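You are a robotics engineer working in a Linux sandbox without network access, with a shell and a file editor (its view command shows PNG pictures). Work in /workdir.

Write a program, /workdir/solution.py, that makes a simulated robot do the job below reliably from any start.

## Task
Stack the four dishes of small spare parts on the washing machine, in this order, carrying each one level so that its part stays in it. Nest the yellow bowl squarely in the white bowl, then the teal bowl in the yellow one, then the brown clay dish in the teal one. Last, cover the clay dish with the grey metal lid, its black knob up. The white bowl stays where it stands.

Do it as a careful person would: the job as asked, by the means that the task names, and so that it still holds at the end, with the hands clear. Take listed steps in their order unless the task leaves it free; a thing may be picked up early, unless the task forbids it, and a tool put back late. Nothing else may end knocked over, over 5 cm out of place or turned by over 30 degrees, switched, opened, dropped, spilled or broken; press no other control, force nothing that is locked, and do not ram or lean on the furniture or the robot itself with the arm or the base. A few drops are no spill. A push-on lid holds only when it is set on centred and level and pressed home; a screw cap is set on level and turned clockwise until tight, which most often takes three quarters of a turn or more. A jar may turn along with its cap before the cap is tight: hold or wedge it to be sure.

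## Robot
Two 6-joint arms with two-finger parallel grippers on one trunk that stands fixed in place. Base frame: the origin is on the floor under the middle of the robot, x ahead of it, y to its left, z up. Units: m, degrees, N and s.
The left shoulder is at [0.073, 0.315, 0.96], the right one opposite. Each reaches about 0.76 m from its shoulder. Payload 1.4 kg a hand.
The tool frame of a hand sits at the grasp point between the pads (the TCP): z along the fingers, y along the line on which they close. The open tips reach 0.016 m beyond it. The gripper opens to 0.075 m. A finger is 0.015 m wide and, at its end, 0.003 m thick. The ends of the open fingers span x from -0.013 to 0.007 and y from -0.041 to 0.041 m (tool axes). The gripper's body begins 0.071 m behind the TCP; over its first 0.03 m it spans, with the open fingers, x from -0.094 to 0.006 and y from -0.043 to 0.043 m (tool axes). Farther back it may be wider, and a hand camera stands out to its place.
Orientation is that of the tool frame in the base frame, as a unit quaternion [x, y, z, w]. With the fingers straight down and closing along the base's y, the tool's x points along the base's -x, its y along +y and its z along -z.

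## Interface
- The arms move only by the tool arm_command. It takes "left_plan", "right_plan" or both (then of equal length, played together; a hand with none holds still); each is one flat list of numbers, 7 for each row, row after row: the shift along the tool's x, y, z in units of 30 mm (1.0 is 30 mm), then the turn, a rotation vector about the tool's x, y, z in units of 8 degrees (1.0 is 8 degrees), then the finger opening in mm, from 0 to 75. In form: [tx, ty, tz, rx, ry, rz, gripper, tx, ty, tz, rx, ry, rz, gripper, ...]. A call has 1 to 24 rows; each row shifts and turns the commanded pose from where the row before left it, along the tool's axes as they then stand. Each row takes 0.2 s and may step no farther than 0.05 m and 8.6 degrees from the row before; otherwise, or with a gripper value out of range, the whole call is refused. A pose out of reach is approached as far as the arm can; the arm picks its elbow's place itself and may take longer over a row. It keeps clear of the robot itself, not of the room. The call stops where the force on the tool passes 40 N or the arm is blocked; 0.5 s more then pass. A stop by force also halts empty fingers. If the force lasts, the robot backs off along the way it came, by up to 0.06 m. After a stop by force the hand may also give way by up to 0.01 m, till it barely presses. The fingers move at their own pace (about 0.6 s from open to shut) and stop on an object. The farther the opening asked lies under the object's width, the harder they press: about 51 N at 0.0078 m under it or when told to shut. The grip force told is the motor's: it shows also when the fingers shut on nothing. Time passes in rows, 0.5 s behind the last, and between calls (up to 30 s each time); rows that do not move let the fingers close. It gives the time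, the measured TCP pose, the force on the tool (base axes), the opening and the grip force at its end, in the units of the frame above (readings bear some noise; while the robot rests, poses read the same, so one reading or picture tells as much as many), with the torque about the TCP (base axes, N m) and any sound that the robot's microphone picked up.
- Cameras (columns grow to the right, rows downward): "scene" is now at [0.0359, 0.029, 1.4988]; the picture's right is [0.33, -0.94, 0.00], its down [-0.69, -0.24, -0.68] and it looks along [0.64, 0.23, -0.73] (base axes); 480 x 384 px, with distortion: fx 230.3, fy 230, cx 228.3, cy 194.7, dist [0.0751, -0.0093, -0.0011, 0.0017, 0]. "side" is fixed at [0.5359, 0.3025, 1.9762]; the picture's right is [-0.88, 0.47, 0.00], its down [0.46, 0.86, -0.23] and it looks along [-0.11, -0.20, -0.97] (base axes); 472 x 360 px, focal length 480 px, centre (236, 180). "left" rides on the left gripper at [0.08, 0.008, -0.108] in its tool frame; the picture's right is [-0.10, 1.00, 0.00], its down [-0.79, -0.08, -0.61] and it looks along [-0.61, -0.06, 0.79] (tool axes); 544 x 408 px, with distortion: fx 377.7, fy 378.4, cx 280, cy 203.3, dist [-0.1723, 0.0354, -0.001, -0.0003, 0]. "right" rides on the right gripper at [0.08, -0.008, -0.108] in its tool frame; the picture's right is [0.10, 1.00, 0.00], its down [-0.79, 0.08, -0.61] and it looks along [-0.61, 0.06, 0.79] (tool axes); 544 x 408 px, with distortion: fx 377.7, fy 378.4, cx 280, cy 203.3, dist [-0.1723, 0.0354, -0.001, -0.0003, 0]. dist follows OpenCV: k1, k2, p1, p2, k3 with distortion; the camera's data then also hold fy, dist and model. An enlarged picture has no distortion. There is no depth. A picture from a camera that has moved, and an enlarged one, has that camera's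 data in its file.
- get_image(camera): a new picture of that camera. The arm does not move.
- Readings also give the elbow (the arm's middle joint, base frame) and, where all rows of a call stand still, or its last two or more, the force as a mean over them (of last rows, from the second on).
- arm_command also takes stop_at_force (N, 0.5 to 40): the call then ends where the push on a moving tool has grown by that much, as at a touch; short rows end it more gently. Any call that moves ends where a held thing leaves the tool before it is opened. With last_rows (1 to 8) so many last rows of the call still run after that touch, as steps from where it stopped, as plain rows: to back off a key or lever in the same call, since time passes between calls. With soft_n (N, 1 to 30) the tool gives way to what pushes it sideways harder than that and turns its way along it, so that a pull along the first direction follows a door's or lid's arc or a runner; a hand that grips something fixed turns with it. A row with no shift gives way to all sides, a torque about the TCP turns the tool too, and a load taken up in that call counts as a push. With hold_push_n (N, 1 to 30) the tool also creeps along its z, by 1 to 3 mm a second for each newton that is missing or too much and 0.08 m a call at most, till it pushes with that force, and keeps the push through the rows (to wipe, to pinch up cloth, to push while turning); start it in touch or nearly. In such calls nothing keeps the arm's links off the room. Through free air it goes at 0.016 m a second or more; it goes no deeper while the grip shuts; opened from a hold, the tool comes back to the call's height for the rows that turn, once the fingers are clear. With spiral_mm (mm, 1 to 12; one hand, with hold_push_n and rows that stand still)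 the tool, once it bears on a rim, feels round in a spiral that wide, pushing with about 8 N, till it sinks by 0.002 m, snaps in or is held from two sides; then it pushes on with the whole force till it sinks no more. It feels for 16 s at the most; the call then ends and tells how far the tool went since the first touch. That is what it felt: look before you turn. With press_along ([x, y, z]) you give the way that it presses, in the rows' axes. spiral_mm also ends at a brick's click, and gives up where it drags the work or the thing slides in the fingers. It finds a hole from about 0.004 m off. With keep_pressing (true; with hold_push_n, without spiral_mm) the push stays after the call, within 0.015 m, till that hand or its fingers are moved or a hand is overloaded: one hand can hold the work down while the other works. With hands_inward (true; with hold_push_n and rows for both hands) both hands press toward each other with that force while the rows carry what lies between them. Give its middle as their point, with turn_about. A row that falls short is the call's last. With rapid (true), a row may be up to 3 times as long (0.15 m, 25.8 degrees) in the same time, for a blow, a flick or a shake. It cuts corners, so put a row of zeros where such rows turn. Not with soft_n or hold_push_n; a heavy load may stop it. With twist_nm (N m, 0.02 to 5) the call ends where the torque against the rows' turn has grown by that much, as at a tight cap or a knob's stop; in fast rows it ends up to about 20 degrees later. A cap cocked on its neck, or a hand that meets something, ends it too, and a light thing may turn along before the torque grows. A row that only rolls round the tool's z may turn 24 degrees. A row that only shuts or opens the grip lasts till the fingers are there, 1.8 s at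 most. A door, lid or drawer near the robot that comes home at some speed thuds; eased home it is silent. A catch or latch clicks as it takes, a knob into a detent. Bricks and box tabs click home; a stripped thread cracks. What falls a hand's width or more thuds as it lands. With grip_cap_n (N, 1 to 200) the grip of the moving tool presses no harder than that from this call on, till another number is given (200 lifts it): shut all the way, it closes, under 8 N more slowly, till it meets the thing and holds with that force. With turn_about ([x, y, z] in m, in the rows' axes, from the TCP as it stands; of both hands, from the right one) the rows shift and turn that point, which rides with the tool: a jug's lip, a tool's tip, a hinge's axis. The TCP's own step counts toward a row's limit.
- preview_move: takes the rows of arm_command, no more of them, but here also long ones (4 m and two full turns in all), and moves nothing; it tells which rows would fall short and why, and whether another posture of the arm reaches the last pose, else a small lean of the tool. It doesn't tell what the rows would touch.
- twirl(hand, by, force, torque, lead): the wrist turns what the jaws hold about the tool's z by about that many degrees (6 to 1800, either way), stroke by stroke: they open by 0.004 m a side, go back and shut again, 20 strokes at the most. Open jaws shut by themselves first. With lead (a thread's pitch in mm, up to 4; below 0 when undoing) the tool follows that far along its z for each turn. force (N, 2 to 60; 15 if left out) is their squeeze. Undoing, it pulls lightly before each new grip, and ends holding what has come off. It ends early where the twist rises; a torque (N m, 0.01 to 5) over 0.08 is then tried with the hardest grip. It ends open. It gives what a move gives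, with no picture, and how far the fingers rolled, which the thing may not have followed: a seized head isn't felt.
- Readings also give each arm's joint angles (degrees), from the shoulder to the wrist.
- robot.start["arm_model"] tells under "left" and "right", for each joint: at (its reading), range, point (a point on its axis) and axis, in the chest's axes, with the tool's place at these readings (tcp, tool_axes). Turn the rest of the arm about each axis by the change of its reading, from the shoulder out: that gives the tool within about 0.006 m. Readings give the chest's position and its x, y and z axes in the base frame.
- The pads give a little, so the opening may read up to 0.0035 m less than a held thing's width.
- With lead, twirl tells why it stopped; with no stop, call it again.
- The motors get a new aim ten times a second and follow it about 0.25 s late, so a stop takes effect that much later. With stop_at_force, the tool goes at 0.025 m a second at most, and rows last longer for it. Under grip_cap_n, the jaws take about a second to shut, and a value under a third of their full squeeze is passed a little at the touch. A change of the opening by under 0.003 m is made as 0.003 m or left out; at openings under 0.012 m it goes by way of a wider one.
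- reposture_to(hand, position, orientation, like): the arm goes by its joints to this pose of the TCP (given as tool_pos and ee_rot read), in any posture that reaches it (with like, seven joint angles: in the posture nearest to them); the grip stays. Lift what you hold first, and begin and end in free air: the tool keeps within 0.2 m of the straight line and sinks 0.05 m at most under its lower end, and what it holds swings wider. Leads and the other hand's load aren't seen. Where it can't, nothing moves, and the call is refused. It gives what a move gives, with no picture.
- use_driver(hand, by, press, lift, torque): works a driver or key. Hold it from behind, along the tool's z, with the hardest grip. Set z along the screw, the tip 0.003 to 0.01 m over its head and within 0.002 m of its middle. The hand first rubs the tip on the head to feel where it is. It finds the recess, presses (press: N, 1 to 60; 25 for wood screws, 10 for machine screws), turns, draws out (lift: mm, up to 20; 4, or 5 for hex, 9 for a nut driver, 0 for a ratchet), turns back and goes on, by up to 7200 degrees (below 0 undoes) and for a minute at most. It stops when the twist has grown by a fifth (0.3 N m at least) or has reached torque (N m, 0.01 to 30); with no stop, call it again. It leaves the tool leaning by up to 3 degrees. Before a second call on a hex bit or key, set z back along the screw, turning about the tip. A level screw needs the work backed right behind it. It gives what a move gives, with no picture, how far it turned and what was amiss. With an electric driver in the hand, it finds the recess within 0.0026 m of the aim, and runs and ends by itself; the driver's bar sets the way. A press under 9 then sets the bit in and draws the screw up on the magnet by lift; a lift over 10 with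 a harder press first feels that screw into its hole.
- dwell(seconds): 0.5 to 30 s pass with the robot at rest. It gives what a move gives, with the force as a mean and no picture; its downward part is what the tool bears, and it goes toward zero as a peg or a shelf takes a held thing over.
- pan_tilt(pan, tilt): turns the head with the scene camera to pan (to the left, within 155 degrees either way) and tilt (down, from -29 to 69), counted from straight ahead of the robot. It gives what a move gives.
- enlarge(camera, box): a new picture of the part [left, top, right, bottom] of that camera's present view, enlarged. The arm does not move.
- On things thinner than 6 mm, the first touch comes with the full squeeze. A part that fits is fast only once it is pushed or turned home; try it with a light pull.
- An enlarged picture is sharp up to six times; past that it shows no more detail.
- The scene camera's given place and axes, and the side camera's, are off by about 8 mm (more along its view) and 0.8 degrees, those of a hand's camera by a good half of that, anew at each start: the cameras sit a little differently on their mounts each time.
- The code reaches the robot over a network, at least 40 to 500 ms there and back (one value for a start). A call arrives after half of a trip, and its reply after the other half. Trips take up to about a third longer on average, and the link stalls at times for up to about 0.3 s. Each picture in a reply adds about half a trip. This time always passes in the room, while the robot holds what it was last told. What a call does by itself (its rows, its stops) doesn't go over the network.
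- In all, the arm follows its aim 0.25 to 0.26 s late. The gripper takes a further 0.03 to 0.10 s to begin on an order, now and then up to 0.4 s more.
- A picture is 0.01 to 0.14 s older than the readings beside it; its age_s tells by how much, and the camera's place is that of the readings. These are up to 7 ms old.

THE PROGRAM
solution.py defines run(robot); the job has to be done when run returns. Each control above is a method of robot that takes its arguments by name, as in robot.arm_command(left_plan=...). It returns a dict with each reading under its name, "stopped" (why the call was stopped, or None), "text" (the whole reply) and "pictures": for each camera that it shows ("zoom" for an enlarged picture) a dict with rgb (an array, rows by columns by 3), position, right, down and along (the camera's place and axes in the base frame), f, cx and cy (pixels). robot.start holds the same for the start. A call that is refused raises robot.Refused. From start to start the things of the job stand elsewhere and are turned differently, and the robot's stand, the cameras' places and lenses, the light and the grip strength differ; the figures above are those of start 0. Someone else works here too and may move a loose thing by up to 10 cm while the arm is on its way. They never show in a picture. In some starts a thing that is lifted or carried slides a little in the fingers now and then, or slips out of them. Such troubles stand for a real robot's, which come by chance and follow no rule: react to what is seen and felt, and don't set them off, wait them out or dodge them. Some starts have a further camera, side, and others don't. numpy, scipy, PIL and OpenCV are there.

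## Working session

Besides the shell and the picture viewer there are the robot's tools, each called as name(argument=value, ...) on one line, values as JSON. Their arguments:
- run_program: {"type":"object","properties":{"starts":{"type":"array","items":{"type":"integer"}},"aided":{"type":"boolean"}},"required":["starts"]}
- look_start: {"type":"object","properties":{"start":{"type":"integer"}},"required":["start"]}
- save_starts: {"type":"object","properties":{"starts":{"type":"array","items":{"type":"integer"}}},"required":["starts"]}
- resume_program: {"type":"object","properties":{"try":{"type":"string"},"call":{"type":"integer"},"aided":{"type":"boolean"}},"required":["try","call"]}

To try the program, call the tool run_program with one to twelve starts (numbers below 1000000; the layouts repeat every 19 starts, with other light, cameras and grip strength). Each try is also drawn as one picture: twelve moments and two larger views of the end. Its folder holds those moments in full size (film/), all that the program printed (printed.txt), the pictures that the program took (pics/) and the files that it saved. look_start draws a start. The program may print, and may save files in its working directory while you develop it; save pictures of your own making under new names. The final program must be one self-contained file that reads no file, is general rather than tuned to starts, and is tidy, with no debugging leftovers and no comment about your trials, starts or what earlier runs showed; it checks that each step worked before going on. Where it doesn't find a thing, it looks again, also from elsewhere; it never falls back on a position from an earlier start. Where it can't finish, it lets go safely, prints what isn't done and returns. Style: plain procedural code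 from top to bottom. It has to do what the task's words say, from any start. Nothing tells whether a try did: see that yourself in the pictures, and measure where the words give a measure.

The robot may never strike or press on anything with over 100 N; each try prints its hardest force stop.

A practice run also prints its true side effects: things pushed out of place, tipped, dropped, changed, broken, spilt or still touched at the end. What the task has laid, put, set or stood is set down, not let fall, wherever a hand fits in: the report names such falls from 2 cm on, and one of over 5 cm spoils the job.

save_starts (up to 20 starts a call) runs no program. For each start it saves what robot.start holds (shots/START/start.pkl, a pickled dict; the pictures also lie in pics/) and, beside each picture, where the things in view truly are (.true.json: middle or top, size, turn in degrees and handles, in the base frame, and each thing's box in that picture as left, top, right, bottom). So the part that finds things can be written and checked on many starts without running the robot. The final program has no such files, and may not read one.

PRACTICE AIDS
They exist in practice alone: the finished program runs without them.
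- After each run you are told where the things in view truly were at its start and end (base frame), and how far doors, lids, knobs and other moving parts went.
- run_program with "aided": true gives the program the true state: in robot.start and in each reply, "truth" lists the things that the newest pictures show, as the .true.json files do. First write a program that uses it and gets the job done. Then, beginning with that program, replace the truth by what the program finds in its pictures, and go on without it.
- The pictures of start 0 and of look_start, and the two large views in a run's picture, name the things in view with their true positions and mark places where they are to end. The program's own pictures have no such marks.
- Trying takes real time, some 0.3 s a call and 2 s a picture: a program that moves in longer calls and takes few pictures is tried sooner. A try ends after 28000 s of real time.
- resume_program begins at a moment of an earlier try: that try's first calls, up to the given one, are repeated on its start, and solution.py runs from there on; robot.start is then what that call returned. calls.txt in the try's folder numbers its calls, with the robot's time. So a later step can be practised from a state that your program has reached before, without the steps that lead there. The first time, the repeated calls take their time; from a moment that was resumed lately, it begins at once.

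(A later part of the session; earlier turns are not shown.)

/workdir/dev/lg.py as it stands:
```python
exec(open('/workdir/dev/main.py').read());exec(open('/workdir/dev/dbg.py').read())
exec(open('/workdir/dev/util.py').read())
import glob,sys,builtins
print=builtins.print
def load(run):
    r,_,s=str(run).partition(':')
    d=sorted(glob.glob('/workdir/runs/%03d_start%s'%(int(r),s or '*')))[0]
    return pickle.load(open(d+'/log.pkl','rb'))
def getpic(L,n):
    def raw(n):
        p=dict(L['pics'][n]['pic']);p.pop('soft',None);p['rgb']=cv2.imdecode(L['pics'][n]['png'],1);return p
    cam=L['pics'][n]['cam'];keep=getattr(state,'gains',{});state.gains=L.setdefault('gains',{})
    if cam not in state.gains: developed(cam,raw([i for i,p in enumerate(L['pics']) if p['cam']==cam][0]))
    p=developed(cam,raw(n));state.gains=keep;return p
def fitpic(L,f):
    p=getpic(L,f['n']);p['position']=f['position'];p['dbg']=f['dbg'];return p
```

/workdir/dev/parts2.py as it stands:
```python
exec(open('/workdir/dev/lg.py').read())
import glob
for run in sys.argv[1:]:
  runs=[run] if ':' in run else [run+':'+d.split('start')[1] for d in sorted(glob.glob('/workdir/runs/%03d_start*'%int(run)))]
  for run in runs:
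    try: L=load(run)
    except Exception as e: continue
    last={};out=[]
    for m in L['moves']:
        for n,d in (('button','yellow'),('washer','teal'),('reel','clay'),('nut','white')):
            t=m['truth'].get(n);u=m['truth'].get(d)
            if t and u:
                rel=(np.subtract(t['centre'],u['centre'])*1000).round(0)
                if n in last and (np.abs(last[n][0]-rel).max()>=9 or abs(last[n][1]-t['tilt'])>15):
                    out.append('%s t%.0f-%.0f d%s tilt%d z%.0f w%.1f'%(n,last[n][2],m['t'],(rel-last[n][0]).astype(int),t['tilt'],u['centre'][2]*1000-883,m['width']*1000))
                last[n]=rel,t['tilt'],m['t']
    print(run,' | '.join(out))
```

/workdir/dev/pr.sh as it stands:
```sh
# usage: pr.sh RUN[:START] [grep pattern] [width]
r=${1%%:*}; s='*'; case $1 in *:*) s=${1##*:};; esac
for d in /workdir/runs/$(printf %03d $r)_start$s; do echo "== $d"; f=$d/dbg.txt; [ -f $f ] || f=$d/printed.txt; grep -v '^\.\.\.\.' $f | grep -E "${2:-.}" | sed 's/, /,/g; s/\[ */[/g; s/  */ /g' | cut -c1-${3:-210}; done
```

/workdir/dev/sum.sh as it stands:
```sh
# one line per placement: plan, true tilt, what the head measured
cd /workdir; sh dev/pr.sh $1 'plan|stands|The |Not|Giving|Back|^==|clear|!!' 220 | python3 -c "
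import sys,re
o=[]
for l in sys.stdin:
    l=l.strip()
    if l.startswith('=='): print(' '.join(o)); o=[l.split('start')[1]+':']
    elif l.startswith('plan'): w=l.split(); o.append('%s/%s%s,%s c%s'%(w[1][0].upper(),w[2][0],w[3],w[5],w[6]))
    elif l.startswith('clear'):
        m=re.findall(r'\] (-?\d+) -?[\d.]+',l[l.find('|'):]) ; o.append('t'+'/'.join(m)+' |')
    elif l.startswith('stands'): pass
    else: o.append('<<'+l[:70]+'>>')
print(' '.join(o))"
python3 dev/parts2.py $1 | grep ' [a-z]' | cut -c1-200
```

```bash
cd /workdir && sh dev/sum.sh 28; sh dev/pr.sh 28:75 "plan|stands|The |Back|SETBACK|lifted|beside|way|before close|closed|!!|seated|clear" 230
```

```text
61: Y/l120,40 c0.3 t-1/2 | T/r-130,45 c0.5 t2/2 | C/l130,40 c0.4 t2/3 | L/l90,45 c0.3 t3/3 |
62: Y/l120,40 c0.3 t-1/1 | T/r-130,45 c0.4 t1/1 | C/l120,40 c0.4 t1/1 | L/l105,45 c0.6 t1/1 |
63: Y/l120,40 c0.3 t-1/0 | T/r-130,40 c0.4 t0/1 | C/l120,40 c0.4 t1/1 | L/l90,40 c0.2 t1/1 |
64: Y/l120,40 c0.3 t-1/1 | T/r-110,55 c1.9 t1/1 | C/l130,40 c0.4 t4/0 | L/l90,45 c0.4 t0/0 |
65: Y/l120,40 c0.3 t-1/2 | T/r-130,50 c0.8 t2/1 | C/l130,40 c1.5 t1/1 | L/l90,50 c0.7 <<The lid: it is no longer where it was seen.>> L/l120,50 c1.2 t1/1 | <<!! jump lid t 266.0 267.7 [0.449 -0.167 0.873] [0.499 -0.121 0.873] to>> <<!! jump lid t 267.7 267.7 [0.499 -0.121 0.873] [0.518 -0.104 0.873] to>>
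67: Y/l120,45 c0.4 t-1/1 | T/r-130,45 c0.4 t1/1 | C/l120,50 c0.8 t1/2 | L/r-90,50 c3.0 t2/2 |
69: Y/l120,40 c0.3 t-1/4 | T/r-110,50 c1.0 t4/1 | C/l120,40 c0.4 t1/1 | L/l90,50 c0.7 t1/1 |
70: Y/l120,40 c0.3 t-1/2 | T/r-130,40 c0.3 t2/1 | C/l120,40 c0.4 t1/2 | L/l90,40 c0.2 t2/2 |
72: Y/l120,40 c0.3 t-1/1 | T/r-130,45 c0.4 t1/2 | C/l130,45 c1.1 t2/1 | L/r-90,55 c1.1 t1/1 |
75: Y/l120,40 c0.3 <<!! t 38.8 stopped stopped in row 4 (left hand): the held thing left th>> <<The yellow bowl: the left arm didn't get there: stopped in row 4 (left>> <<!! t 41.3 stopped stopped in row 2 (left hand): the held thing left th>> <<Backing out: the left arm didn't get there: stopped in row 2 (left han>> Y/l140,40 c0.5 t-1/3 | T/r-130,45 c0.4 t3/3 | C/l120,40 c0.5 <<!! t 238.0 stopped stopped in row 8 (left hand): the held thing left t>> <<!! t 238.0 heard thud,thud>> <<The clay dish: the left arm didn't get there: stopped in row 8 (left h>> C/l140,40 c1.4 <<!! t 280.7 stopped stopped in row 12 (left hand): the held thing left >> <<The clay dish: the left arm didn't get there: stopped in row 12 (left >> C/l100,40 c0.8 t3/1 | L/l90,40 c0.2 t1/1 |
28:61 washer t111-116 d[28  8  2] tilt10 z1 w2.8
28:62 washer t97-101 d[23  0  0] tilt3 z2 w2.7
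28:65 button t34-38 d[13  4  0] tilt2 z1 w2.6
28:69 button t36-40 d[13  1 -1] tilt2 z2 w2.7
28:72 washer t99-104 d[11  7  1] tilt4 z2 w5.6
28:75 button t39-40 d[-8 15 -7] tilt21 z9 w1.9 | button t76-80 d[ 16 -25   0] tilt1 z1 w6.1 | washer t145-150 d[12  0  0] tilt2 z1 w2.5 | washer t153-157 d[ 7 11  2] tilt178 z112 w2.3
== /workdir/runs/028_start75
plan yellow left 120 120 40 0.3
 before close t 31.9 w 0.0449 0.0 F [-2.1,-1.3,-1.1] lag [-2. -1. -3.] | white [0.51,0.081,0.883] -1 90.0 | yellow [0.45,0.281,0.883] 0 90.0 | part [0. 0.] 0
 closed t 37.0 w 0.0055 15.3 F [-0.5,-0.7,0.1] lag [-2. 1. -3.] | white [0.51,0.081,0.883] -1 90.0 | yellow [0.453,0.281,0.886] 2 92.0 | part [1. -1.] 2
 !! t 38.8 stopped stopped in row 4 (left hand): the held thing left the tool; the commanded pose is now the measured one
The yellow bowl: the left arm didn't get there: stopped in row 4 (left hand): the held thing left the tool; the commanded pose is now the measured one.
 SETBACK t 38.8 w 0.0017 38.6 F [1.6,-0.5,0.0] lag [0. 0. 0.] | white [0.51,0.081,0.883] -1 90.0 | yellow [0.457,0.281,0.883] 0 97.0 | part [1. -2.] 0
 !! t 41.3 stopped stopped in row 2 (left hand): the held thing left the tool; the commanded pose is now the measured one
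Backing out: the left arm didn't get there: stopped in row 2 (left hand): the held thing left the tool; the commanded pose is now the measured one.
 stands? yellow [-53.3 198.9 -18. ] [0. 0.5]
plan yellow left 140 120 40 0.5
 before close t 76.3 w 0.0445 0.2 F [0.2,-0.5,1.0] lag [-2. 1. -3.] | white [0.51,0.081,0.883] -1 90.0 | yellow [0.458,0.281,0.883] 0 101.0 | part [-13. 22.] 0
 closed t 81.6 w 0.0055 18.1 F [0.5,-0.1,0.0] lag [-2. 1. -6.] | white [0.51,0.081,0.883] -1 90.0 | yellow [0.455,0.275,0.884] 1 95.0 | part [2. -3.] 1
 lifted t 83.0 w 0.0055 18.1 F [-0.1,-1.3,-3.8] lag [-2. 1. -4.] | white [0.51,0.081,0.883] -1 90.0 | yellow [0.454,0.275,0.902] 1 95.0 | part [2. -3.] 1
 beside t 90.0 w 0.0055 17.8 F [-4.2,-0.8,-3.8] lag [-2. 1. -6.] | white [0.51,0.081,0.883] -1 90.0 | yellow [0.457,0.28,0.975] 1 75.0 | part [1. -3.] 1
 way t 92.8 w 0.0055 18.2 F [-3.9,1.8,-2.1] lag [-2. 1. -7.] | white [0.51,0.081,0.883] 0 90.0 | yellow [0.473,0.223,0.973] 1 67.0 | part [0. -2.] 1
 way t 97.4 w 0.0055 18.2 F [-4.3,1.5,-1.7] lag [-2. 2. -5.] | white [0.51,0.081,0.883] 0 90.0 | yellow [0.513,0.086,0.976] 1 53.0 | part [0. -3.] 1
 seated t 111.7 w 0.0055 18.5 F [1.9,-2.4,-0.3] lag [-1. -0. 0.] | white [0.51,0.082,0.883] 0 88.0 | yellow [0.512,0.079,0.902] 2 52.0 | part [0. -3.] 2
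 clear t 127.8 w 0.075 0.0 F [1.2,-0.6,-0.4] lag [2. 2. -3.] | white [0.507,0.086,0.883] -1 85.0 | yellow [0.51,0.085,0.897] 3 49.0
 stands? yellow [-11.3 3. 2.8] [-6.4 0.5]
plan teal right -130 -130 45 0.4
 before close t 145.2 w 0.0449 0.1 F [-2.7,-1.3,-1.4] lag [-3. 2. -6.] | yellow [0.51,0.085,0.897] 3 49.0 | teal [0.63,-0.109,0.883] 0 90.0 | part [0. 0.] 0
 closed t 150.5 w 0.0025 15.7 F [0.9,0.7,0.6] lag [-3. 1. -4.] | yellow [0.51,0.085,0.897] 3 49.0 | teal [0.635,-0.11,0.884] 2 85.0 | part [12. 0.] 2
 lifted t 152.8 w 0.0025 16.0 F [-1.1,0.1,-2.8] lag [-6. -1. -14.] | yellow [0.51,0.085,0.897] 3 49.0 | teal [0.634,-0.112,0.897] 1 84.0 | part [11. 0.] 1
 beside t 157.8 w 0.0023 19.5 F [1.3,1.2,1.5] lag [-3. 0. -8.] | yellow [0.51,0.085,0.897] 3 49.0 | teal [0.634,-0.11,0.99] 2 84.0 | part [17. 10.] 178
 way t 160.6 w 0.0023 19.4 F [6.6,2.4,2.5] lag [-3. -3. -12.] | yellow [0.51,0.085,0.897] 3 49.0 | teal [0.594,-0.056,0.987] 0 90.0 | part [15. 12.] 180
 way t 165.4 w 0.0023 16.8 F [-1.6,-2.8,-1.1] lag [-3. -1. -5.] | yellow [0.51,0.085,0.897] 3 49.0 | teal [0.498,0.085,0.992] 2 108.0 | part [12. 15.] 178
 seated t 183.8 w 0.0023 16.8 F [-0.5,-1.5,-0.4] lag [1. -0. -1.] | yellow [0.508,0.085,0.897] 7 48.0 | teal [0.502,0.086,0.932] 3 106.0 | part [12. 16.] 177
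 clear t 204.1 w 0.075 0.0 F [0.6,-0.7,-0.3] lag [3. 0. -5.] | yellow [0.51,0.085,0.897] 3 48.0 | teal [0.506,0.087,0.931] 3 105.0
 stands? teal [10.5 3. -2. ] [2.8 -1.3]
plan clay left 120 120 40 0.5
 before close t 220.8 w 0.0449 0.1 F [-6.0,-1.1,-0.4] lag [-2. 2. -2.] | teal [0.506,0.087,0.931] 3 105.0 | clay [0.63,0.261,0.878] 0 90.0 | part [0. 0.] 0
 closed t 225.8 w 0.0042 56.0 F [-5.7,-0.2,-0.3] lag [2. 0. 0.] | teal [0.506,0.087,0.931] 3 105.0 | clay [0.636,0.263,0.878] 1 96.0 | part [1. 0.] 1
 lifted t 229.5 w 0.0042 55.4 F [5.0,-0.1,-3.9] lag [-14. 2. -27.] | teal [0.506,0.087,0.931] 3 105.0 | clay [0.634,0.265,0.886] 2 96.0 | part [1. 0.] 2
 beside t 235.0 w 0.0042 55.6 F [13.5,0.8,3.2] lag [-9. 2. -27.] | teal [0.506,0.087,0.931] 3 105.0 | clay [0.629,0.262,1.011] 1 96.0 | part [1. 0.] 1
 !! t 238.0 stopped stopped in row 8 (left hand): the held thing left the tool; the commanded pose is now the measured one
 !! t 238.0 heard thud,thud
The clay dish: the left arm didn't get there: stopped in row 8 (left hand): the held thing left the tool; the commanded pose is now the measured one.
 SETBACK t 238.0 w 0.0 43.6 F [0.3,0.0,0.7] lag [0. 0. 0.] | teal [0.506,0.087,0.931] 3 105.0 | clay [0.601,0.312,0.881] 2 95.0
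 stands? clay [94.6 226.6 -89. ] [-0.2 0.5]
 stands? teal [7.9 0.4 -1.8] [2.8 -1.4]
plan clay left 140 120 40 1.4
 before close t 268.6 w 0.0445 0.0 F [-5.3,-0.3,0.0] lag [-0. -1. -1.] | teal [0.506,0.087,0.931] 3 105.0 | clay [0.6,0.311,0.878] 0 95.0
 closed t 273.4 w 0.0103 40.4 F [-2.0,0.0,1.9] lag [2. -2. -1.] | teal [0.506,0.087,0.931] 3 105.0 | clay [0.601,0.31,0.878] 0 95.0
 lifted t 277.0 w 0.0101 39.8 F [6.4,-1.3,-3.8] lag [-13. -1. -19.] | teal [0.506,0.087,0.931] 3 105.0 | clay [0.597,0.311,0.887] 2 95.0
 !! t 280.7 stopped stopped in row 12 (left hand): the held thing left the tool; the commanded pose is now the measured one
The clay dish: the left arm didn't get there: stopped in row 12 (left hand): the held thing left the tool; the commanded pose is now the measured one.
 SETBACK t 280.7 w 0.0 23.2 F [-0.5,-0.9,0.2] lag [0. 0. 0.] | teal [0.506,0.087,0.931] 3 105.0 | clay [0.566,0.343,0.878] 0 98.0
 stands? clay [57.7 257.4 -86.7] [-0.6 -0. ]
 stands? teal [8.1 0.5 -1.8] [2.8 -1.3]
plan clay left 100 120 40 0.8
 before close t 310.7 w 0.0449 0.0 F [-4.8,-1.2,-0.3] lag [-1. -1. -1.] | teal [0.506,0.087,0.931] 3 105.0 | clay [0.566,0.343,0.878] 0 98.0
 closed t 315.5 w 0.009 39.1 F [-0.8,-0.6,0.9] lag [2. -1. 1.] | teal [0.506,0.087,0.931] 3 105.0 | clay [0.567,0.342,0.878] 0 99.0
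 lifted t 319.6 w 0.0088 39.8 F [-3.1,-0.9,-5.3] lag [-11. 1. -18.] | teal [0.506,0.087,0.931] 3 105.0 | clay [0.567,0.343,0.891] 2 98.0
 beside t 326.9 w 0.008 42.4 F [5.8,1.7,-1.0] lag [-10. 1. -20.] | teal [0.506,0.087,0.931] 3 105.0 | clay [0.562,0.344,1.015] 3 115.0
 way t 330.0 w 0.008 43.3 F [4.0,1.6,-2.2] lag [-10. 2. -18.] | teal [0.506,0.087,0.931] 3 105.0 | clay [0.546,0.268,1.021] 1 107.0
 way t 335.4 w 0.008 43.5 F [-4.7,1.2,-5.8] lag [-8. 5. -18.] | teal [0.506,0.087,0.931] 3 105.0 | clay [0.509,0.085,1.019] 1 85.0
 seated t 350.6 w 0.008 42.6 F [0.3,0.1,1.5] lag [0. -0. -1.] | teal [0.506,0.087,0.931] 3 106.0 | clay [0.51,0.085,0.968] 1 85.0
 clear t 366.5 w 0.0745 0.2 F [-1.0,-0.9,-1.6] lag [0. 0. -2.] | teal [0.506,0.087,0.931] 3 106.0 | clay [0.51,0.085,0.968] 1 85.0
 stands? clay [2. -0.6 4.1] [-0.7 0.5]
plan lid left 90 90 40 0.2
 before close t 384.8 w 0.0745 0.2 F [5.3,-7.1,0.7] lag [-1. -2. 1.] | clay [0.51,0.085,0.968] 1 85.0 | lid [0.435,-0.153,0.873] 0 -66.0
 closed t 389.8 w 0.0328 26.4 F [-2.1,2.7,0.0] lag [-0. -1. -1.] | clay [0.51,0.085,0.968] 1 85.0 | lid [0.434,-0.154,0.873] 0 -66.0
 lifted t 393.2 w 0.0325 26.3 F [3.6,-4.9,-0.7] lag [-1. 1. -9.] | clay [0.51,0.085,0.968] 1 85.0 | lid [0.435,-0.154,0.887] 0 -67.0
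 beside t 399.9 w 0.0325 26.7 F [2.7,-1.4,1.3] lag [1. 2. -3.] | clay [0.51,0.085,0.968] 1 85.0 | lid [0.385,-0.095,1.048] 0 -66.0
 way t 402.9 w 0.0325 26.6 F [7.9,-6.8,5.7] lag [0. -0. -4.] | clay [0.51,0.085,0.968] 1 85.0 | lid [0.42,-0.044,1.044] 1 -59.0
 way t 407.7 w 0.0325 26.5 F [-4.5,2.6,-3.5] lag [-1. -1. -4.] | clay [0.51,0.085,0.968] 1 85.0 | lid [0.506,0.083,1.048] 1 -42.0
 seated t 426.0 w 0.0325 26.1 F [-6.3,2.6,-3.5] lag [-0. 0. -1.] | clay [0.511,0.085,0.967] 1 85.0 | lid [0.511,0.085,1.018] 1 -42.0
 clear t 441.5 w 0.0745 0.0 F [-0.4,-0.8,-0.1] lag [1. 0. -2.] | clay [0.511,0.085,0.967] 1 85.0 | lid [0.51,0.085,1.018] 1 -42.0
 stands? lid [-0.5 -0.3 0.4] [-0.5 1. ]
```

View /workdir/runs/028_start75/film.png

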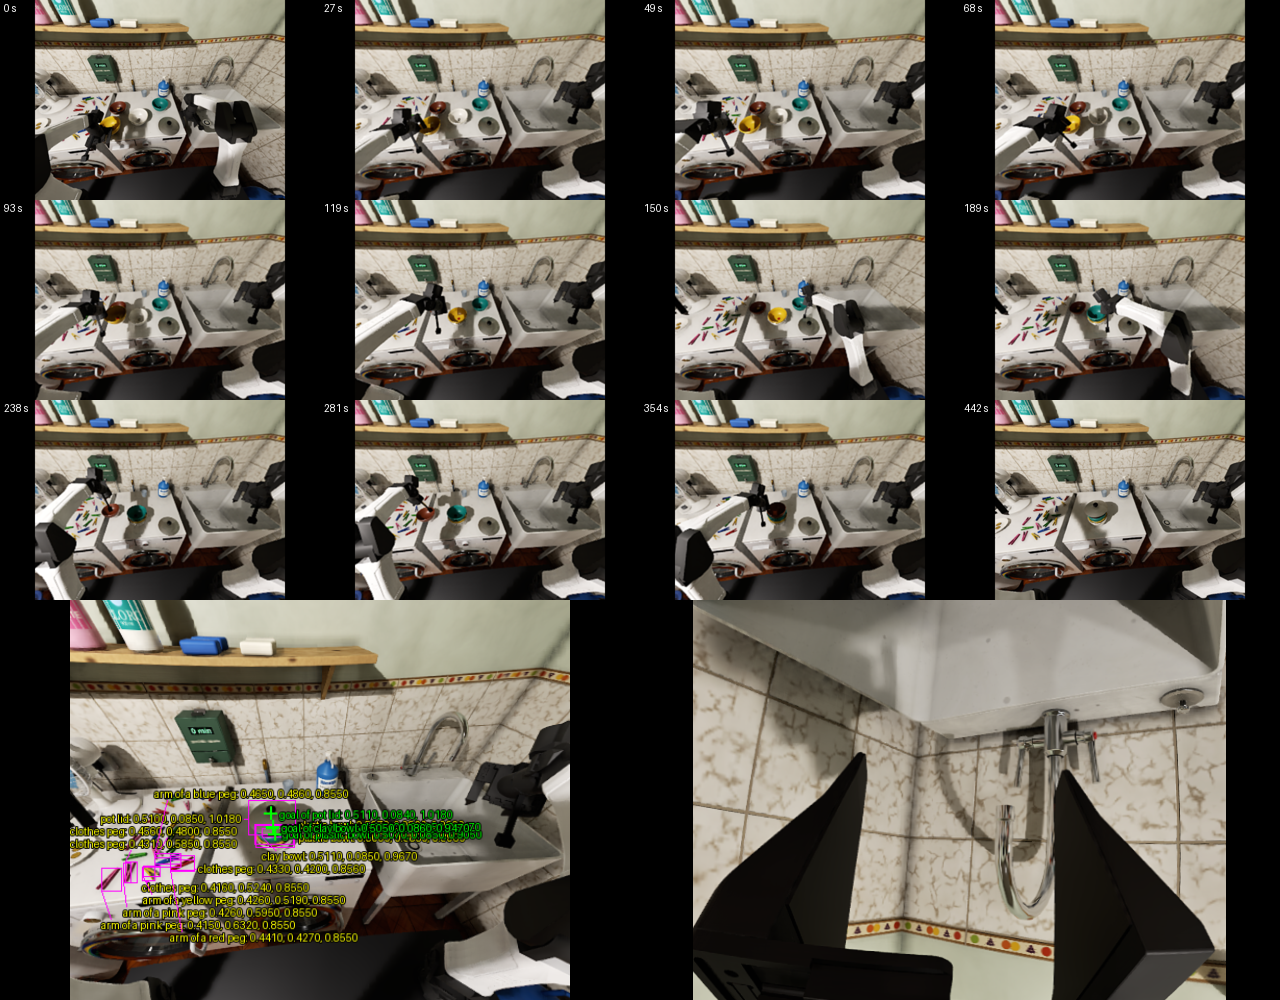

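```bash
cd /workdir && cat dev/held.py dev/slides.py; python3 dev/held.py 28:75 clay 220 240; python3 dev/held.py 28:75 clay 268 282;  python3 dev/held.py 28:75 clay 310 337; python3 dev/held.py 28:75 teal 145 166; python3 dev/held.py 28:75 yellow 31 45
```

```text
exec(open('/workdir/dev/lg.py').read())
np.set_printoptions(precision=0,suppress=True,linewidth=220,floatmode='fixed')
L=load(sys.argv[1]);n=sys.argv[2];part=dict(yellow="button", teal="washer", clay="reel").get(n)
for m in L['moves']:
    t=m['truth'].get(n)
    if t and float(sys.argv[3])<=m['t']<=float(sys.argv[4]):
        p=m['truth'].get(part)
        print(m['t'],'w%.1f'%(m['width']*1000),'tcp-dish',(m['read'][:3,3]-t['centre'])*1000,'z',t['centre'][2],'tilt',t['tilt'],t['yaw'],p and (np.subtract(p['centre'],t['centre'])*1000,p['tilt']))
exec(open('/workdir/dev/lg.py').read())
np.set_printoptions(precision=0,suppress=True,linewidth=220,floatmode='fixed')
for run in sys.argv[1:]:
    L=load(run);p=None;out=[]
    for m in L['moves']:
        cur=None
        if m['width']<.036 and (m['width']<.0125 or .03<m['width']<.0345):
            c=[(np.linalg.norm(np.subtract(t['centre'],m['read'][:3,3])),n) for n,t in m['truth'].items() if n in ORDER[1:] and (n=='lid')==(m['width']>.02)]
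            if c and min(c)[0]<.1:
                n=min(c)[1];t=m['truth'][n];cur=(n,apply(np.linalg.inv(m['read']),t['centre'])*1000,m['width']*1000,t)
        if cur and (not p or p[0]!=cur[0]): t0=m['t']
        if cur and p and p[0]==cur[0] and (abs(cur[1]-p[1]).max()>4.2 or abs(cur[2]-p[2])>.35) and m['t']-t0>1.5:
            out.append('%s+%.0f z%.0f d%s w%.1f>%.1f'%(n[0],m['t']-t0,t['centre'][2]*1000-850,cur[1]-p[1],p[2],cur[2]))
        p=cur
    print(run,' | '.join(out))
220.8 w44.9 tcp-dish [-31.  58.  14.] z 0.878 tilt 0 90.0 (array([ 0.,  0., -7.]), 0)
224.8 w4.6 tcp-dish [-33.  54.  16.] z 0.878 tilt 1 96.0 (array([ 1.,  0., -7.]), 1)
225.8 w4.2 tcp-dish [-33.  54.  17.] z 0.878 tilt 1 96.0 (array([ 1.,  0., -7.]), 1)
227.2 w4.2 tcp-dish [-32.  54.  19.] z 0.88 tilt 4 96.0 (array([ 0.,  0., -7.]), 4)
228.3 w4.2 tcp-dish [-31.  54.  20.] z 0.881 tilt 3 96.0 (array([ 1.,  0., -7.]), 3)
229.5 w4.2 tcp-dish [-31.  53.  19.] z 0.886 tilt 2 96.0 (array([ 1.,  0., -7.]), 2)
234.0 w4.2 tcp-dish [-34.  52.  20.] z 1.019 tilt 1 96.0 (array([ 1.,  0., -7.]), 1)
235.0 w4.2 tcp-dish [-32.  52.  23.] z 1.011 tilt 1 96.0 (array([ 1.,  0., -6.]), 1)
238.0 w0.0 tcp-dish [-25. -45. 183.] z 0.881 tilt 2 95.0 None
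239.3 w10.9 tcp-dish [-24. -44. 186.] z 0.878 tilt 0 95.0 None
268.6 w44.5 tcp-dish [-52.  39.  15.] z 0.878 tilt 0 95.0 None
272.4 w10.5 tcp-dish [-51.  40.  15.] z 0.878 tilt 0 96.0 None
273.4 w10.3 tcp-dish [-51.  40.  15.] z 0.878 tilt 0 95.0 None
274.8 w10.1 tcp-dish [-50.  40.  19.] z 0.88 tilt 3 95.0 None
276.0 w10.1 tcp-dish [-49.  39.  20.] z 0.883 tilt 3 94.0 None
277.0 w10.1 tcp-dish [-49.  39.  19.] z 0.887 tilt 2 95.0 None
280.7 w0.0 tcp-dish [ -1.   8. 136.] z 0.878 tilt 0 98.0 None
310.7 w44.9 tcp-dish [-18.  60.  17.] z 0.878 tilt 0 98.0 None
314.6 w9.2 tcp-dish [-16.  62.  19.] z 0.878 tilt 0 99.0 None
315.5 w9.0 tcp-dish [-15.  62.  19.] z 0.878 tilt 0 99.0 None
317.0 w8.8 tcp-dish [-14.  62.  21.] z 0.88 tilt 3 98.0 None
318.3 w8.8 tcp-dish [-14.  62.  22.] z 0.884 tilt 2 98.0 None
319.6 w8.8 tcp-dish [-15.  61.  22.] z 0.891 tilt 2 98.0 None
323.9 w8.0 tcp-dish [-15.  62.  22.] z 1.017 tilt 3 95.0 None
326.9 w8.0 tcp-dish [-35.  51.  23.] z 1.015 tilt 3 115.0 None
330.0 w8.0 tcp-dish [-27.  56.  20.] z 1.021 tilt 1 107.0 None
335.4 w8.0 tcp-dish [-4. 63. 19.] z 1.019 tilt 1 85.0 None
145.2 w44.9 tcp-dish [-24. -61.  26.] z 0.883 tilt 0 90.0 (array([  0.,   0., -26.]), 0)
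149.5 w2.5 tcp-dish [-29. -61.  27.] z 0.884 tilt 2 85.0 (array([ 12.,   0., -26.]), 2)
150.5 w2.5 tcp-dish [-29. -61.  27.] z 0.884 tilt 2 85.0 (array([ 12.,   0., -26.]), 2)
151.8 w2.5 tcp-dish [-28. -61.  28.] z 0.891 tilt 2 85.0 (array([ 12.,   0., -27.]), 2)
152.8 w2.5 tcp-dish [-29. -60.  28.] z 0.897 tilt 1 84.0 (array([ 11.,   0., -27.]), 1)
156.8 w2.3 tcp-dish [-30. -58.  28.] z 0.995 tilt 2 85.0 (array([ 18.,  11., -25.]), 178)
157.8 w2.3 tcp-dish [-30. -58.  28.] z 0.99 tilt 2 84.0 (array([ 17.,  10., -25.]), 178)
160.6 w2.3 tcp-dish [-24. -60.  30.] z 0.987 tilt 0 90.0 (array([ 15.,  12., -26.]), 180)
165.4 w2.3 tcp-dish [ -5. -66.  37.] z 0.992 tilt 2 108.0 (array([ 12.,  15., -26.]), 178)
31.9 w44.9 tcp-dish [-35.  54.  28.] z 0.883 tilt 0 90.0 (array([  0.,   0., -26.]), 0)
36.0 w5.7 tcp-dish [-38.  56.  25.] z 0.886 tilt 2 92.0 (array([  1.,  -1., -27.]), 2)
37.0 w5.5 tcp-dish [-38.  56.  25.] z 0.886 tilt 2 92.0 (array([  1.,  -1., -26.]), 2)
38.8 w1.7 tcp-dish [-39.  56.  48.] z 0.883 tilt 0 97.0 (array([  1.,  -2., -26.]), 0)
40.0 w1.9 tcp-dish [-47.  57.  22.] z 0.892 tilt 21 101.0 (array([ -7.,  13., -33.]), 21)
41.3 w0.0 tcp-dish [-49.  58.  11.] z 0.895 tilt 30 99.0 (array([ -3.,   9., -36.]), 30)
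42.7 w10.9 tcp-dish [-49.  61.  12.] z 0.894 tilt 28 97.0 (array([ -2.,  12., -35.]), 28)
43.7 w10.9 tcp-dish [-51.  59.  28.] z 0.89 tilt 16 100.0 (array([ -8.,  17., -32.]), 16)
44.7 w19.9 tcp-dish [-50.  57.  34.] z 0.884 tilt 2 101.0 (array([-13.,  22., -27.]), 2)
```

```bash
cd /workdir && for d in runs/0*_start*; do f=$d/dbg.txt; [ -f $f ] || f=$d/printed.txt; n=$(grep -c "!! t.*held thing left" $f 2>/dev/null); [ "$n" != "0" ] && [ -n "$n" ] && { echo "$d"; grep -B2 "!! t.*held thing left" $f | grep -E "lifted|beside|way|closed|!!|down" | cut -c1-60 | tr '\n' ';'; echo; }; done | tail -40
```

```text
runs/013_start1
  beside t 203.4 w 0.0067 27.8 F [-0.4, 0.1, -4.5] lag [ -8.;  !! t 206.7 stopped stopped in row 5 (left hand): the held ;
runs/013_start17
  lifted t 201.3 w 0.0043 32.1 F [9.7, 0.4, -1.9] lag [ -9. ;  !! t 204.5 stopped stopped in row 10 (left hand): the held;
runs/014_start1
  beside t 225.2 w 0.0085 43.9 F [-7.9, 1.5, -8.7] lag [ -7.;  !! t 228.2 stopped stopped in row 3 (left hand): the held ;
runs/018_start17
  closed t 105.8 w 0.0058 15.2 F [-1.1, -0.8, 1.4] lag [-0. ;  !! t 109.3 stopped stopped in row 2 (right hand): the held;
runs/019_start10
  lifted t 113.8 w 0.0059 13.5 F [-1.8, -0.4, -1.8] lag [ -3;  !! t 116.4 stopped stopped in row 8 (right hand): the held;
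runs/019_start16
  lifted t 339.7 w 0.0326 27.5 F [4.0, -4.3, -2.0] lag [ -4.;  !! t 343.6 stopped stopped in row 7 (left hand): the held ;
runs/024_start38
  down t 311.1 w 0.0269 26.8 F [5.2, -2.1, 2.7] lag [-2. -1.;  !! t 313.1 stopped stopped in row 2 (left hand): the held ;
runs/024_start39
  lifted t 196.7 w 0.0071 42.9 F [8.9, 0.8, -3.4] lag [-13. ;  !! t 199.5 stopped stopped in row 7 (left hand): the held ;
runs/025_start55
  lifted t 147.5 w 0.004 14.9 F [-3.4, -1.2, -2.6] lag [-1. ;  !! t 151.3 stopped stopped in row 6 (right hand): the held;  lifted t 228.6 w 0.0109 21.2 F [12.6, 4.1, -1.0] lag [-10.;  !! t 232.4 stopped stopped in row 8 (right hand): the held;
runs/025_start60
  lifted t 45.5 w 0.0025 14.3 F [2.7, -0.6, -0.7] lag [-0. -;  !! t 48.1 stopped stopped in row 6 (left hand): the held t;
runs/026_start49
  lifted t 118.3 w 0.006 14.8 F [-1.3, -0.4, -3.0] lag [ -3.;  !! t 120.4 stopped stopped in row 6 (right hand): the held;
runs/026_start73
  lifted t 182.2 w 0.0042 56.2 F [1.2, 0.5, -2.5] lag [-13. ;  !! t 185.5 stopped stopped in row 11 (left hand): the held;  lifted t 305.0 w 0.0327 27.7 F [4.2, -4.1, -0.2] lag [ -1.;  !! t 308.2 stopped stopped in row 8 (left hand): the held ;
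runs/028_start75
  closed t 37.0 w 0.0055 15.3 F [-0.5, -0.7, 0.1] lag [-2.  ;  !! t 38.8 stopped stopped in row 4 (left hand): the held t;  !! t 41.3 stopped stopped in row 2 (left hand): the held t;  beside t 235.0 w 0.0042 55.6 F [13.5, 0.8, 3.2] lag [ -9. ;  !! t 238.0 stopped stopped in row 8 (left hand): the held ;  lifted t 277.0 w 0.0101 39.8 F [6.4, -1.3, -3.8] lag [-13.;  !! t 280.7 stopped stopped in row 12 (left hand): the held;
```

```bash
cd /workdir && python3 dev/slides.py 25:{49,50,51,52,53,54,55,56,57,58,59,60} 26:{49,52,55,60,61,66,68,71,73,74} 28:{61,62,63,64,65,67,69,70,72,75} | cut -c1-200; awk '$2>225 && $2<240' runs/028_start75/calls.txt; python3 - <<'E'
import pickle,numpy as np
L=pickle.load(open('/workdir/runs/028_start75/log.pkl','rb'))
for m in L['moves']:
    if 225<m['t']<240: print(m['t'],np.round(m['q'],1),m['force'],(m['aim'][:3,3]*1000).round(),(m['read'][:3,3]*1000).round())
E
```

```text
25:49 y+14 z119 d[4. 2. 5.] w2.4>2.4 | t+40 z136 d[-4.  5.  2.] w2.4>2.4
25:50 t+2 z34 d[ 0. -0.  0.] w6.7>6.0
25:51 y+18 z117 d[ 3. -2.  7.] w2.5>2.2
25:52 l+7 z109 d[-2. -5.  1.] w32.8>32.8
25:53 
25:54 l+7 z122 d[-2. -5. -1.] w32.7>32.7
25:55 
25:56 
25:57 
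25:58 c+2 z28 d[-2. -2.  3.] w7.1>5.9 | l+7 z115 d[-1. -5. -1.] w32.9>32.9 | l+19 z202 d[0. 2. 0.] w32.9>32.5
25:59 
25:60 t+6 z47 d[ 0. -0.  1.] w5.8>4.3 | t+19 z158 d[ 1.  2. -2.] w4.2>2.6 | c+24 z132 d[ 4. -1.  6.] w4.4>4.3
26:49 t+19 z148 d[-1. -1.  5.] w7.2>6.6
26:52 
26:55 y+2 z37 d[-3. -1. -2.] w6.8>6.2 | t+17 z138 d[-0. -2.  6.] w3.4>2.5 | c+3 z32 d[-0.  1. -0.] w4.7>4.3 | c+14 z165 d[ 3. -0.  5.] w4.3>4.3
26:60 c+6 z30 d[10.  4. 12.] w4.4>4.0 | c+26 z133 d[5. 3. 4.] w3.9>3.9
26:61 t+20 z143 d[ 3. -0.  5.] w2.5>2.5 | t+22 z100 d[4. 0. 5.] w2.5>2.5 | c+2 z28 d[ 0. -0. -0.] w4.7>4.3 | l+10 z188 d[-1. -2. -0.] w32.9>32.5
26:66 t+16 z144 d[-0. -3.  2.] w7.0>5.9 | l+9 z194 d[-1. -5.  3.] w32.4>32.4
26:68 t+8 z156 d[-3. -0.  3.] w6.7>6.0
26:71 
26:73 c+10 z163 d[-1. -2.  3.] w10.3>9.9
26:74 
28:61 c+2 z28 d[ 0. -0. -0.] w4.7>4.3 | c+11 z157 d[2. 2. 5.] w4.3>4.3
28:62 
28:63 y+3 z54 d[-1.  1.  3.] w4.0>3.2 | l+12 z193 d[ 1. -2. -0.] w32.3>31.8
28:64 y+2 z35 d[-2. -1. -1.] w6.7>5.9 | t+18 z154 d[-0.  4.  0.] w7.4>7.2
28:65 y+13 z126 d[-0.  6. -0.] w2.5>2.5 | c+18 z169 d[-2.  5. -1.] w4.3>4.3 | l+13 z190 d[ 8. -5. -5.] w32.8>32.8
28:67 t+16 z148 d[-4. -0.  2.] w6.2>5.7
28:69 
28:70 y+13 z121 d[ 0. -5.  1.] w2.6>2.6
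28:72 c+10 z171 d[2. 1. 5.] w4.3>4.3
28:75 y+3 z33 d[13.  2. 18.] w5.5>1.7 | y+4 z42 d[-20.  -8. -15.] w1.7>1.9 | y+5 z45 d[-9. -3. -8.] w1.9>0.0 | y+7 z44 d[ 2. -3. -0.] w0.0>10.9 | y+8 z40 d[ 7.  3. 14.] w10.9>10.9 | t+16 z142 d[5. 0. 
179 225.8 s arm_command
180 227.2 s arm_command
181 228.3 s arm_command
182 229.5 s arm_command
183 229.6 s enlarge
184 234.0 s arm_command
185 235.0 s arm_command
186 235.1 s enlarge
187 235.3 s enlarge
188 238.0 s arm_command
189 239.3 s arm_command
225.8 [ -0.5  36.7   0.   82.1  21.8 100.5  24.3] [-5.7, -0.2, -0.3] [601. 317. 894.] [603. 317. 895.]
227.2 [ -0.6  36.6   0.   79.9  26.8 100.5  24. ] [0.0, -0.3, -3.3] [602. 317. 910.] [595. 318. 899.]
228.3 [ -0.7  36.6   0.   79.9  26.1 100.3  23.3] [0.0, -1.0, -4.0] [611. 317. 922.] [598. 319. 901.]
229.5 [ -0.6  36.4   0.   79.8  24.9 100.2  23.5] [5.0, -0.1, -3.9] [616. 316. 931.] [603. 318. 905.]
234.0 [ -0.3  35.8   0.   50.8  52.9 100.3  24. ] [-7.4, 0.3, -5.8] [ 610.  312. 1064.] [ 601.  315. 1039.]
235.0 [ -0.2  34.7   0.   53.5  52.1 100.3  24.2] [13.5, 0.8, 3.2] [ 605.  311. 1061.] [ 596.  314. 1034.]
238.0 [  4.9  24.5   0.   65.   45.3 100.3  25.4] [0.3, 0.0, 0.7] [ 573.  260. 1067.] [ 576.  267. 1064.]
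239.3 [  5.   24.5   0.   65.   45.3 100.3  25.4] [0.0, -0.4, 0.5] [ 576.  267. 1064.] [ 576.  266. 1064.]
```

```bash
cd /workdir && cat > solution.py <<'E'
import numpy as np
from scipy.spatial.transform import Rotation
def show(tag, r):
    t = {x["name"]: x for x in r.get("truth", [])}
    c = t.get("clay bowl")
    print(tag, r["time_s"], r["left_grip_width"], r["left_finger_force"], c and (np.round(np.subtract(r["left_tool_pos"], c["centre"]) * 1000), c["centre"][2], c["tilt"], c["yaw"]), r["stopped"])
def run(robot):
    for k in range(5):
        r = robot.arm_command(left_plan=[0, 0, 0, 0, 0, 0, 0] * 5)
        show("still", r)
    R = Rotation.from_quat(r["left_ee_rot"]).as_matrix()
    d = R.T @ np.array([-0.004, -0.007, 0]) / 0.03
    for k in range(10):
        r = robot.arm_command(left_plan=[*map(float, d), 0, 0, 0, 0])
        show("move", r)
        if r["stopped"]: break
E
```

```text
(no output)
```

resume_program(try="028_start75", call=187, aided=true)

```text
start 75: the program ran to its end; ended at 249 s after 11 calls; force stops 0; side effects: reel tipped; washer tipped; reel was pushed out of place; picture: runs/029_start75/film.png
truly, at the start (base frame, m): plastic bowl middle [0.45, 0.281, 0.883], turned 90.0 degrees; breakfast bowl top [0.51, 0.081, 0.855], turned 90.0 degrees; plastic bowl middle [0.63, -0.109, 0.883], turned 90.0 degrees; mill bowl top [0.45, 0.281, 0.855], turned 90.0 degrees; clay bowl middle [0.63, 0.261, 0.878], turned 90.0 degrees; fruit bowl top [0.63, -0.109, 0.855], turned 90.0 degrees; pot lid middle [0.435, -0.153, 0.873], turned -66.0 degrees; coat button middle [0.45, 0.281, 0.857], turned 90.0 degrees; washing machine start button middle [0.354, -0.225, 0.76], slid to -0.0 (shut 0.0, open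 0.002); tumble dryer start button middle [0.334, 0.415, 0.76], slid to -0.0 (shut 0.0, open 0.002); clothes peg middle [0.433, 0.42, 0.855], turned 121.0 degrees; washing machine soap drawer middle [0.437, 0.216, 0.77], slid to 0.0 (shut 0.0, open 0.2); washing machine power button middle [0.354, -0.12, 0.76], slid to -0.0 (shut 0.0, open 0.002); clothes peg middle [0.456, 0.48, 0.855], turned 113.0 degrees; arm of a blue peg middle [0.465, 0.486, 0.855], turned to -0.0 degrees (shut 0.0, open 22.0); arm of a yellow peg middle [0.426, 0.519, 0.855], turned to -0.0 degrees (shut 0.0, open 22.0)
truly, at the end (base frame, m): plastic bowl middle [0.51, 0.085, 0.897], turned 48.0 degrees; breakfast bowl top [0.507, 0.085, 0.855], turned 84.0 degrees; plastic bowl middle [0.506, 0.087, 0.931], turned 105.0 degrees; mill bowl top [0.511, 0.085, 0.869], turned 48.0 degrees; clay bowl middle [0.573, 0.332, 0.886], turned 148.0 degrees; fruit bowl top [0.505, 0.088, 0.903], turned 105.0 degrees; pot lid middle [0.435, -0.153, 0.873], turned -66.0 degrees; tap washer middle [0.517, 0.103, 0.905], turned 18.0 degrees; arm of a yellow peg middle [0.532, 0.421, 0.855], turned to -0.0 degrees (shut 0.0, open 22.0); clothes peg middle [0.529, 0.432, 0.855], turned 4.0 degrees; bowl middle [0.507, 0.085, 0.883], turned 84.0 degrees; clothes peg middle [0.588, 0.444, 0.855], turned 86.0 degrees; arm of a green peg middle [0.599, 0.445, 0.855], turned to -0.0 degrees (shut 0.0, open 22.0); coat button middle [0.51, 0.081, 0.871], turned 25.0 degrees; hex nut middle [0.507, 0.085, 0.859], turned 83.0 degrees; arm of a green peg middle [0.521, 0.471, 0.855], turned to -0.0 degrees (shut 0.0, open 22.0)
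truly, parts that move: washing machine start button slides from 0 (shut) to 2 (open) mm: -0 at the start, -0 to -0 on the way, -0 at the end; tumble dryer start button slides from 0 (shut) to 2 (open) mm: -0 at the start, -0 to -0 on the way, -0 at the end; washing machine soap drawer slides from 0 (shut) to 200 (open) mm: 0 at the start, 0 to 0 on the way, 0 at the end; washing machine power button slides from 0 (shut) to 2 (open) mm: -0 at the start, -0 to -0 on the way, -0 at the end; arm of a blue peg turns from 0 (shut) to 22 (open) degrees: -0 at the start, -0 to -0 on the way, -0 at the end; arm of a yellow peg turns from 0 (shut) to 22 (open) degrees: -0 at the start, -0 to -0 on the way, -0 at the end; arm of a pink peg turns from 0 (shut) to 22 (open) degrees: -0 at the start, -0 to -0 on the way, -0 at the end; arm of a pink peg turns from 0 (shut) to 22 (open) degrees: -0 at the start, -0 to -0 on the way, -0 at the end
still 236.9 0.0042 56.0 (array([-33.,  51.,  22.]), 1.011, 1, 96.0) None
still 238.5 0.0042 55.8 (array([-33.,  51.,  22.]), 1.011, 1, 96.0) None
still 240.1 0.0042 56.4 (array([-33.,  51.,  21.]), 1.012, 1, 96.0) None
still 241.7 0.0042 55.7 (array([-33.,  51.,  21.]), 1.012, 1, 96.0) None
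still 243.3 0.0042 56.0 (array([-33.,  51.,  21.]), 1.012, 1, 96.0) None
move 244.1 0.0042 56.1 (array([-32.,  52.,  22.]), 1.013, 1, 96.0) None
move 244.8 0.0042 56.3 (array([-33.,  51.,  21.]), 1.013, 1, 96.0) None
move 245.6 0.0042 56.1 (array([-33.,  52.,  22.]), 1.013, 1, 96.0) None
move 246.5 0.0042 55.8 (array([-33.,  51.,  22.]), 1.012, 1, 96.0) None
move 247.3 0.0042 55.7 (array([-33.,  52.,  22.]), 1.012, 1, 96.0) None
move 248.8 0.0 0.1 (array([ 10., -58., 169.]), 0.881, 11, 146.0) stopped in row 1 (left hand): the held thing left the tool; the commanded pose is now the measured one
```

```bash
cd /workdir && python3 dev/held.py 26:60 clay 205 250 | cut -c1-110; python3 dev/held.py 28:72 clay 150 200 | cut -c1-110 | head -14; python3 dev/held.py 26:55 clay 235 275 | cut -c1-110 | head -14
```

```text
207.3 w45.2 tcp-dish [-34.  55.  20.] z 0.878 tilt 0 90.0 (array([ 0.,  0., -7.]), 0)
208.5 w45.2 tcp-dish [-28.  55.  19.] z 0.878 tilt 0 90.0 (array([ 0.,  0., -7.]), 0)
209.7 w45.2 tcp-dish [-33.  54.  11.] z 0.878 tilt 0 90.0 (array([ 0.,  0., -7.]), 0)
210.9 w45.2 tcp-dish [-30.  55.  19.] z 0.878 tilt 0 90.0 (array([ 0.,  0., -7.]), 0)
215.9 w4.6 tcp-dish [-35.  49.  25.] z 0.879 tilt 1 98.0 (array([ 7.,  0., -7.]), 1)
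217.1 w4.4 tcp-dish [-35.  49.  25.] z 0.879 tilt 1 98.0 (array([ 7.,  0., -7.]), 1)
218.7 w4.4 tcp-dish [-33.  48.  28.] z 0.88 tilt 4 97.0 (array([ 6.,  0., -7.]), 4)
220.1 w4.4 tcp-dish [-32.  49.  27.] z 0.889 tilt 2 97.0 (array([ 7.,  0., -7.]), 2)
221.9 w4.0 tcp-dish [-33.  48.  42.] z 0.88 tilt 3 97.0 (array([ 7., -3., -8.]), 3)
227.4 w3.9 tcp-dish [-34.  49.  40.] z 1.007 tilt 2 98.0 (array([ 7., -2., -7.]), 2)
229.7 w3.9 tcp-dish [-26.  57.  36.] z 1.027 tilt 2 87.0 (array([ 8., -4., -7.]), 2)
231.0 w3.9 tcp-dish [-26.  56.  37.] z 1.021 tilt 1 88.0 (array([ 8., -3., -7.]), 1)
234.7 w3.9 tcp-dish [-19.  57.  39.] z 1.011 tilt 0 81.0 (array([ 7., -4., -7.]), 0)
239.2 w3.9 tcp-dish [-7. 61. 40.] z 1.015 tilt 2 67.0 (array([ 5., -5., -7.]), 2)
241.5 w3.9 tcp-dish [-5. 61. 45.] z 0.983 tilt 3 67.0 (array([ 5., -5., -8.]), 3)
242.7 w3.9 tcp-dish [-4. 63. 44.] z 0.984 tilt 2 67.0 (array([ 6., -6., -7.]), 2)
244.4 w4.0 tcp-dish [-5. 64. 43.] z 0.98 tilt 1 67.0 (array([ 5., -6., -7.]), 1)
246.2 w4.0 tcp-dish [-5. 64. 42.] z 0.975 tilt 1 67.0 (array([ 5., -6., -7.]), 1)
248.0 w4.0 tcp-dish [-5. 65. 41.] z 0.973 tilt 1 67.0 (array([ 6., -6., -7.]), 1)
249.8 w4.0 tcp-dish [-5. 65. 41.] z 0.97 tilt 1 67.0 (array([ 5., -6., -7.]), 1)
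151.2 w25.4 tcp-dish [-300. -716.  244.] z 0.878 tilt 0 90.0 None
152.2 w75.0 tcp-dish [-300. -716.  244.] z 0.878 tilt 0 90.0 None
157.8 w74.7 tcp-dish [-257.   16.  270.] z 0.878 tilt 0 90.0 (array([ 0.,  0., -7.]), 0)
160.7 w74.7 tcp-dish [-113.   24.  150.] z 0.878 tilt 0 90.0 (array([ 0.,  0., -7.]), 0)
162.3 w74.7 tcp-dish [-112.   24.   89.] z 0.878 tilt 0 90.0 (array([ 0.,  0., -7.]), 0)
165.0 w74.7 tcp-dish [-58.  54.  38.] z 0.878 tilt 0 90.0 (array([ 0.,  0., -7.]), 0)
166.0 w74.7 tcp-dish [-55.  51.  38.] z 0.878 tilt 0 90.0 (array([ 0.,  0., -7.]), 0)
168.8 w44.6 tcp-dish [-55.  51.  36.] z 0.878 tilt 0 90.0 (array([ 0.,  0., -7.]), 0)
170.8 w44.6 tcp-dish [-29.  60.   6.] z 0.878 tilt 0 90.0 (array([ 0.,  0., -7.]), 0)
171.7 w44.6 tcp-dish [-23.  59.   9.] z 0.878 tilt 0 90.0 (array([ 0.,  0., -7.]), 0)
172.7 w44.6 tcp-dish [-25.  60.   6.] z 0.878 tilt 0 90.0 (array([ 0.,  0., -7.]), 0)
173.9 w44.6 tcp-dish [-25.  59.   7.] z 0.878 tilt 0 90.0 (array([ 0.,  0., -7.]), 0)
174.9 w44.6 tcp-dish [-26.  59.   8.] z 0.878 tilt 0 90.0 (array([ 0.,  0., -7.]), 0)
179.0 w4.7 tcp-dish [-27.  55.  12.] z 0.879 tilt 1 95.0 (array([ 0.,  0., -7.]), 1)
235.6 w45.0 tcp-dish [-29.  61.  31.] z 0.878 tilt 0 90.0 (array([ 0.,  0., -7.]), 0)
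236.9 w45.0 tcp-dish [-30.  62.  29.] z 0.878 tilt 0 90.0 (array([ 0.,  0., -7.]), 0)
241.7 w5.0 tcp-dish [-35.  55.  28.] z 0.878 tilt 1 97.0 (array([ 2.,  0., -6.]), 1)
243.2 w4.7 tcp-dish [-35.  55.  28.] z 0.878 tilt 1 97.0 (array([ 2.,  0., -6.]), 1)
244.9 w4.3 tcp-dish [-32.  54.  30.] z 0.882 tilt 3 97.0 (array([ 2.,  0., -7.]), 3)
246.7 w4.3 tcp-dish [-33.  54.  30.] z 0.887 tilt 1 96.0 (array([ 3.,  0., -7.]), 1)
248.0 w4.3 tcp-dish [-34.  52.  30.] z 0.888 tilt 1 97.0 (array([ 2.,  0., -7.]), 1)
253.8 w4.3 tcp-dish [-34.  49.  29.] z 1.02 tilt 0 97.0 (array([ 3.,  0., -7.]), 0)
255.2 w4.3 tcp-dish [-36.  49.  34.] z 1.015 tilt 0 99.0 (array([ 2.,  0., -7.]), 0)
259.0 w4.3 tcp-dish [-32.  53.  36.] z 1.017 tilt 1 94.0 (array([ 2.,  0., -7.]), 1)
263.3 w4.3 tcp-dish [-19.  56.  37.] z 1.02 tilt 1 80.0 (array([ 2.,  0., -6.]), 1)
265.9 w4.3 tcp-dish [-18.  56.  36.] z 0.995 tilt 0 80.0 (array([ 2., -1., -6.]), 0)
268.1 w4.3 tcp-dish [-19.  57.  35.] z 0.993 tilt 1 81.0 (array([ 2.,  0., -7.]), 1)
270.2 w4.3 tcp-dish [-19.  58.  36.] z 0.988 tilt 1 81.0 (array([ 2.,  0., -7.]), 1)
```

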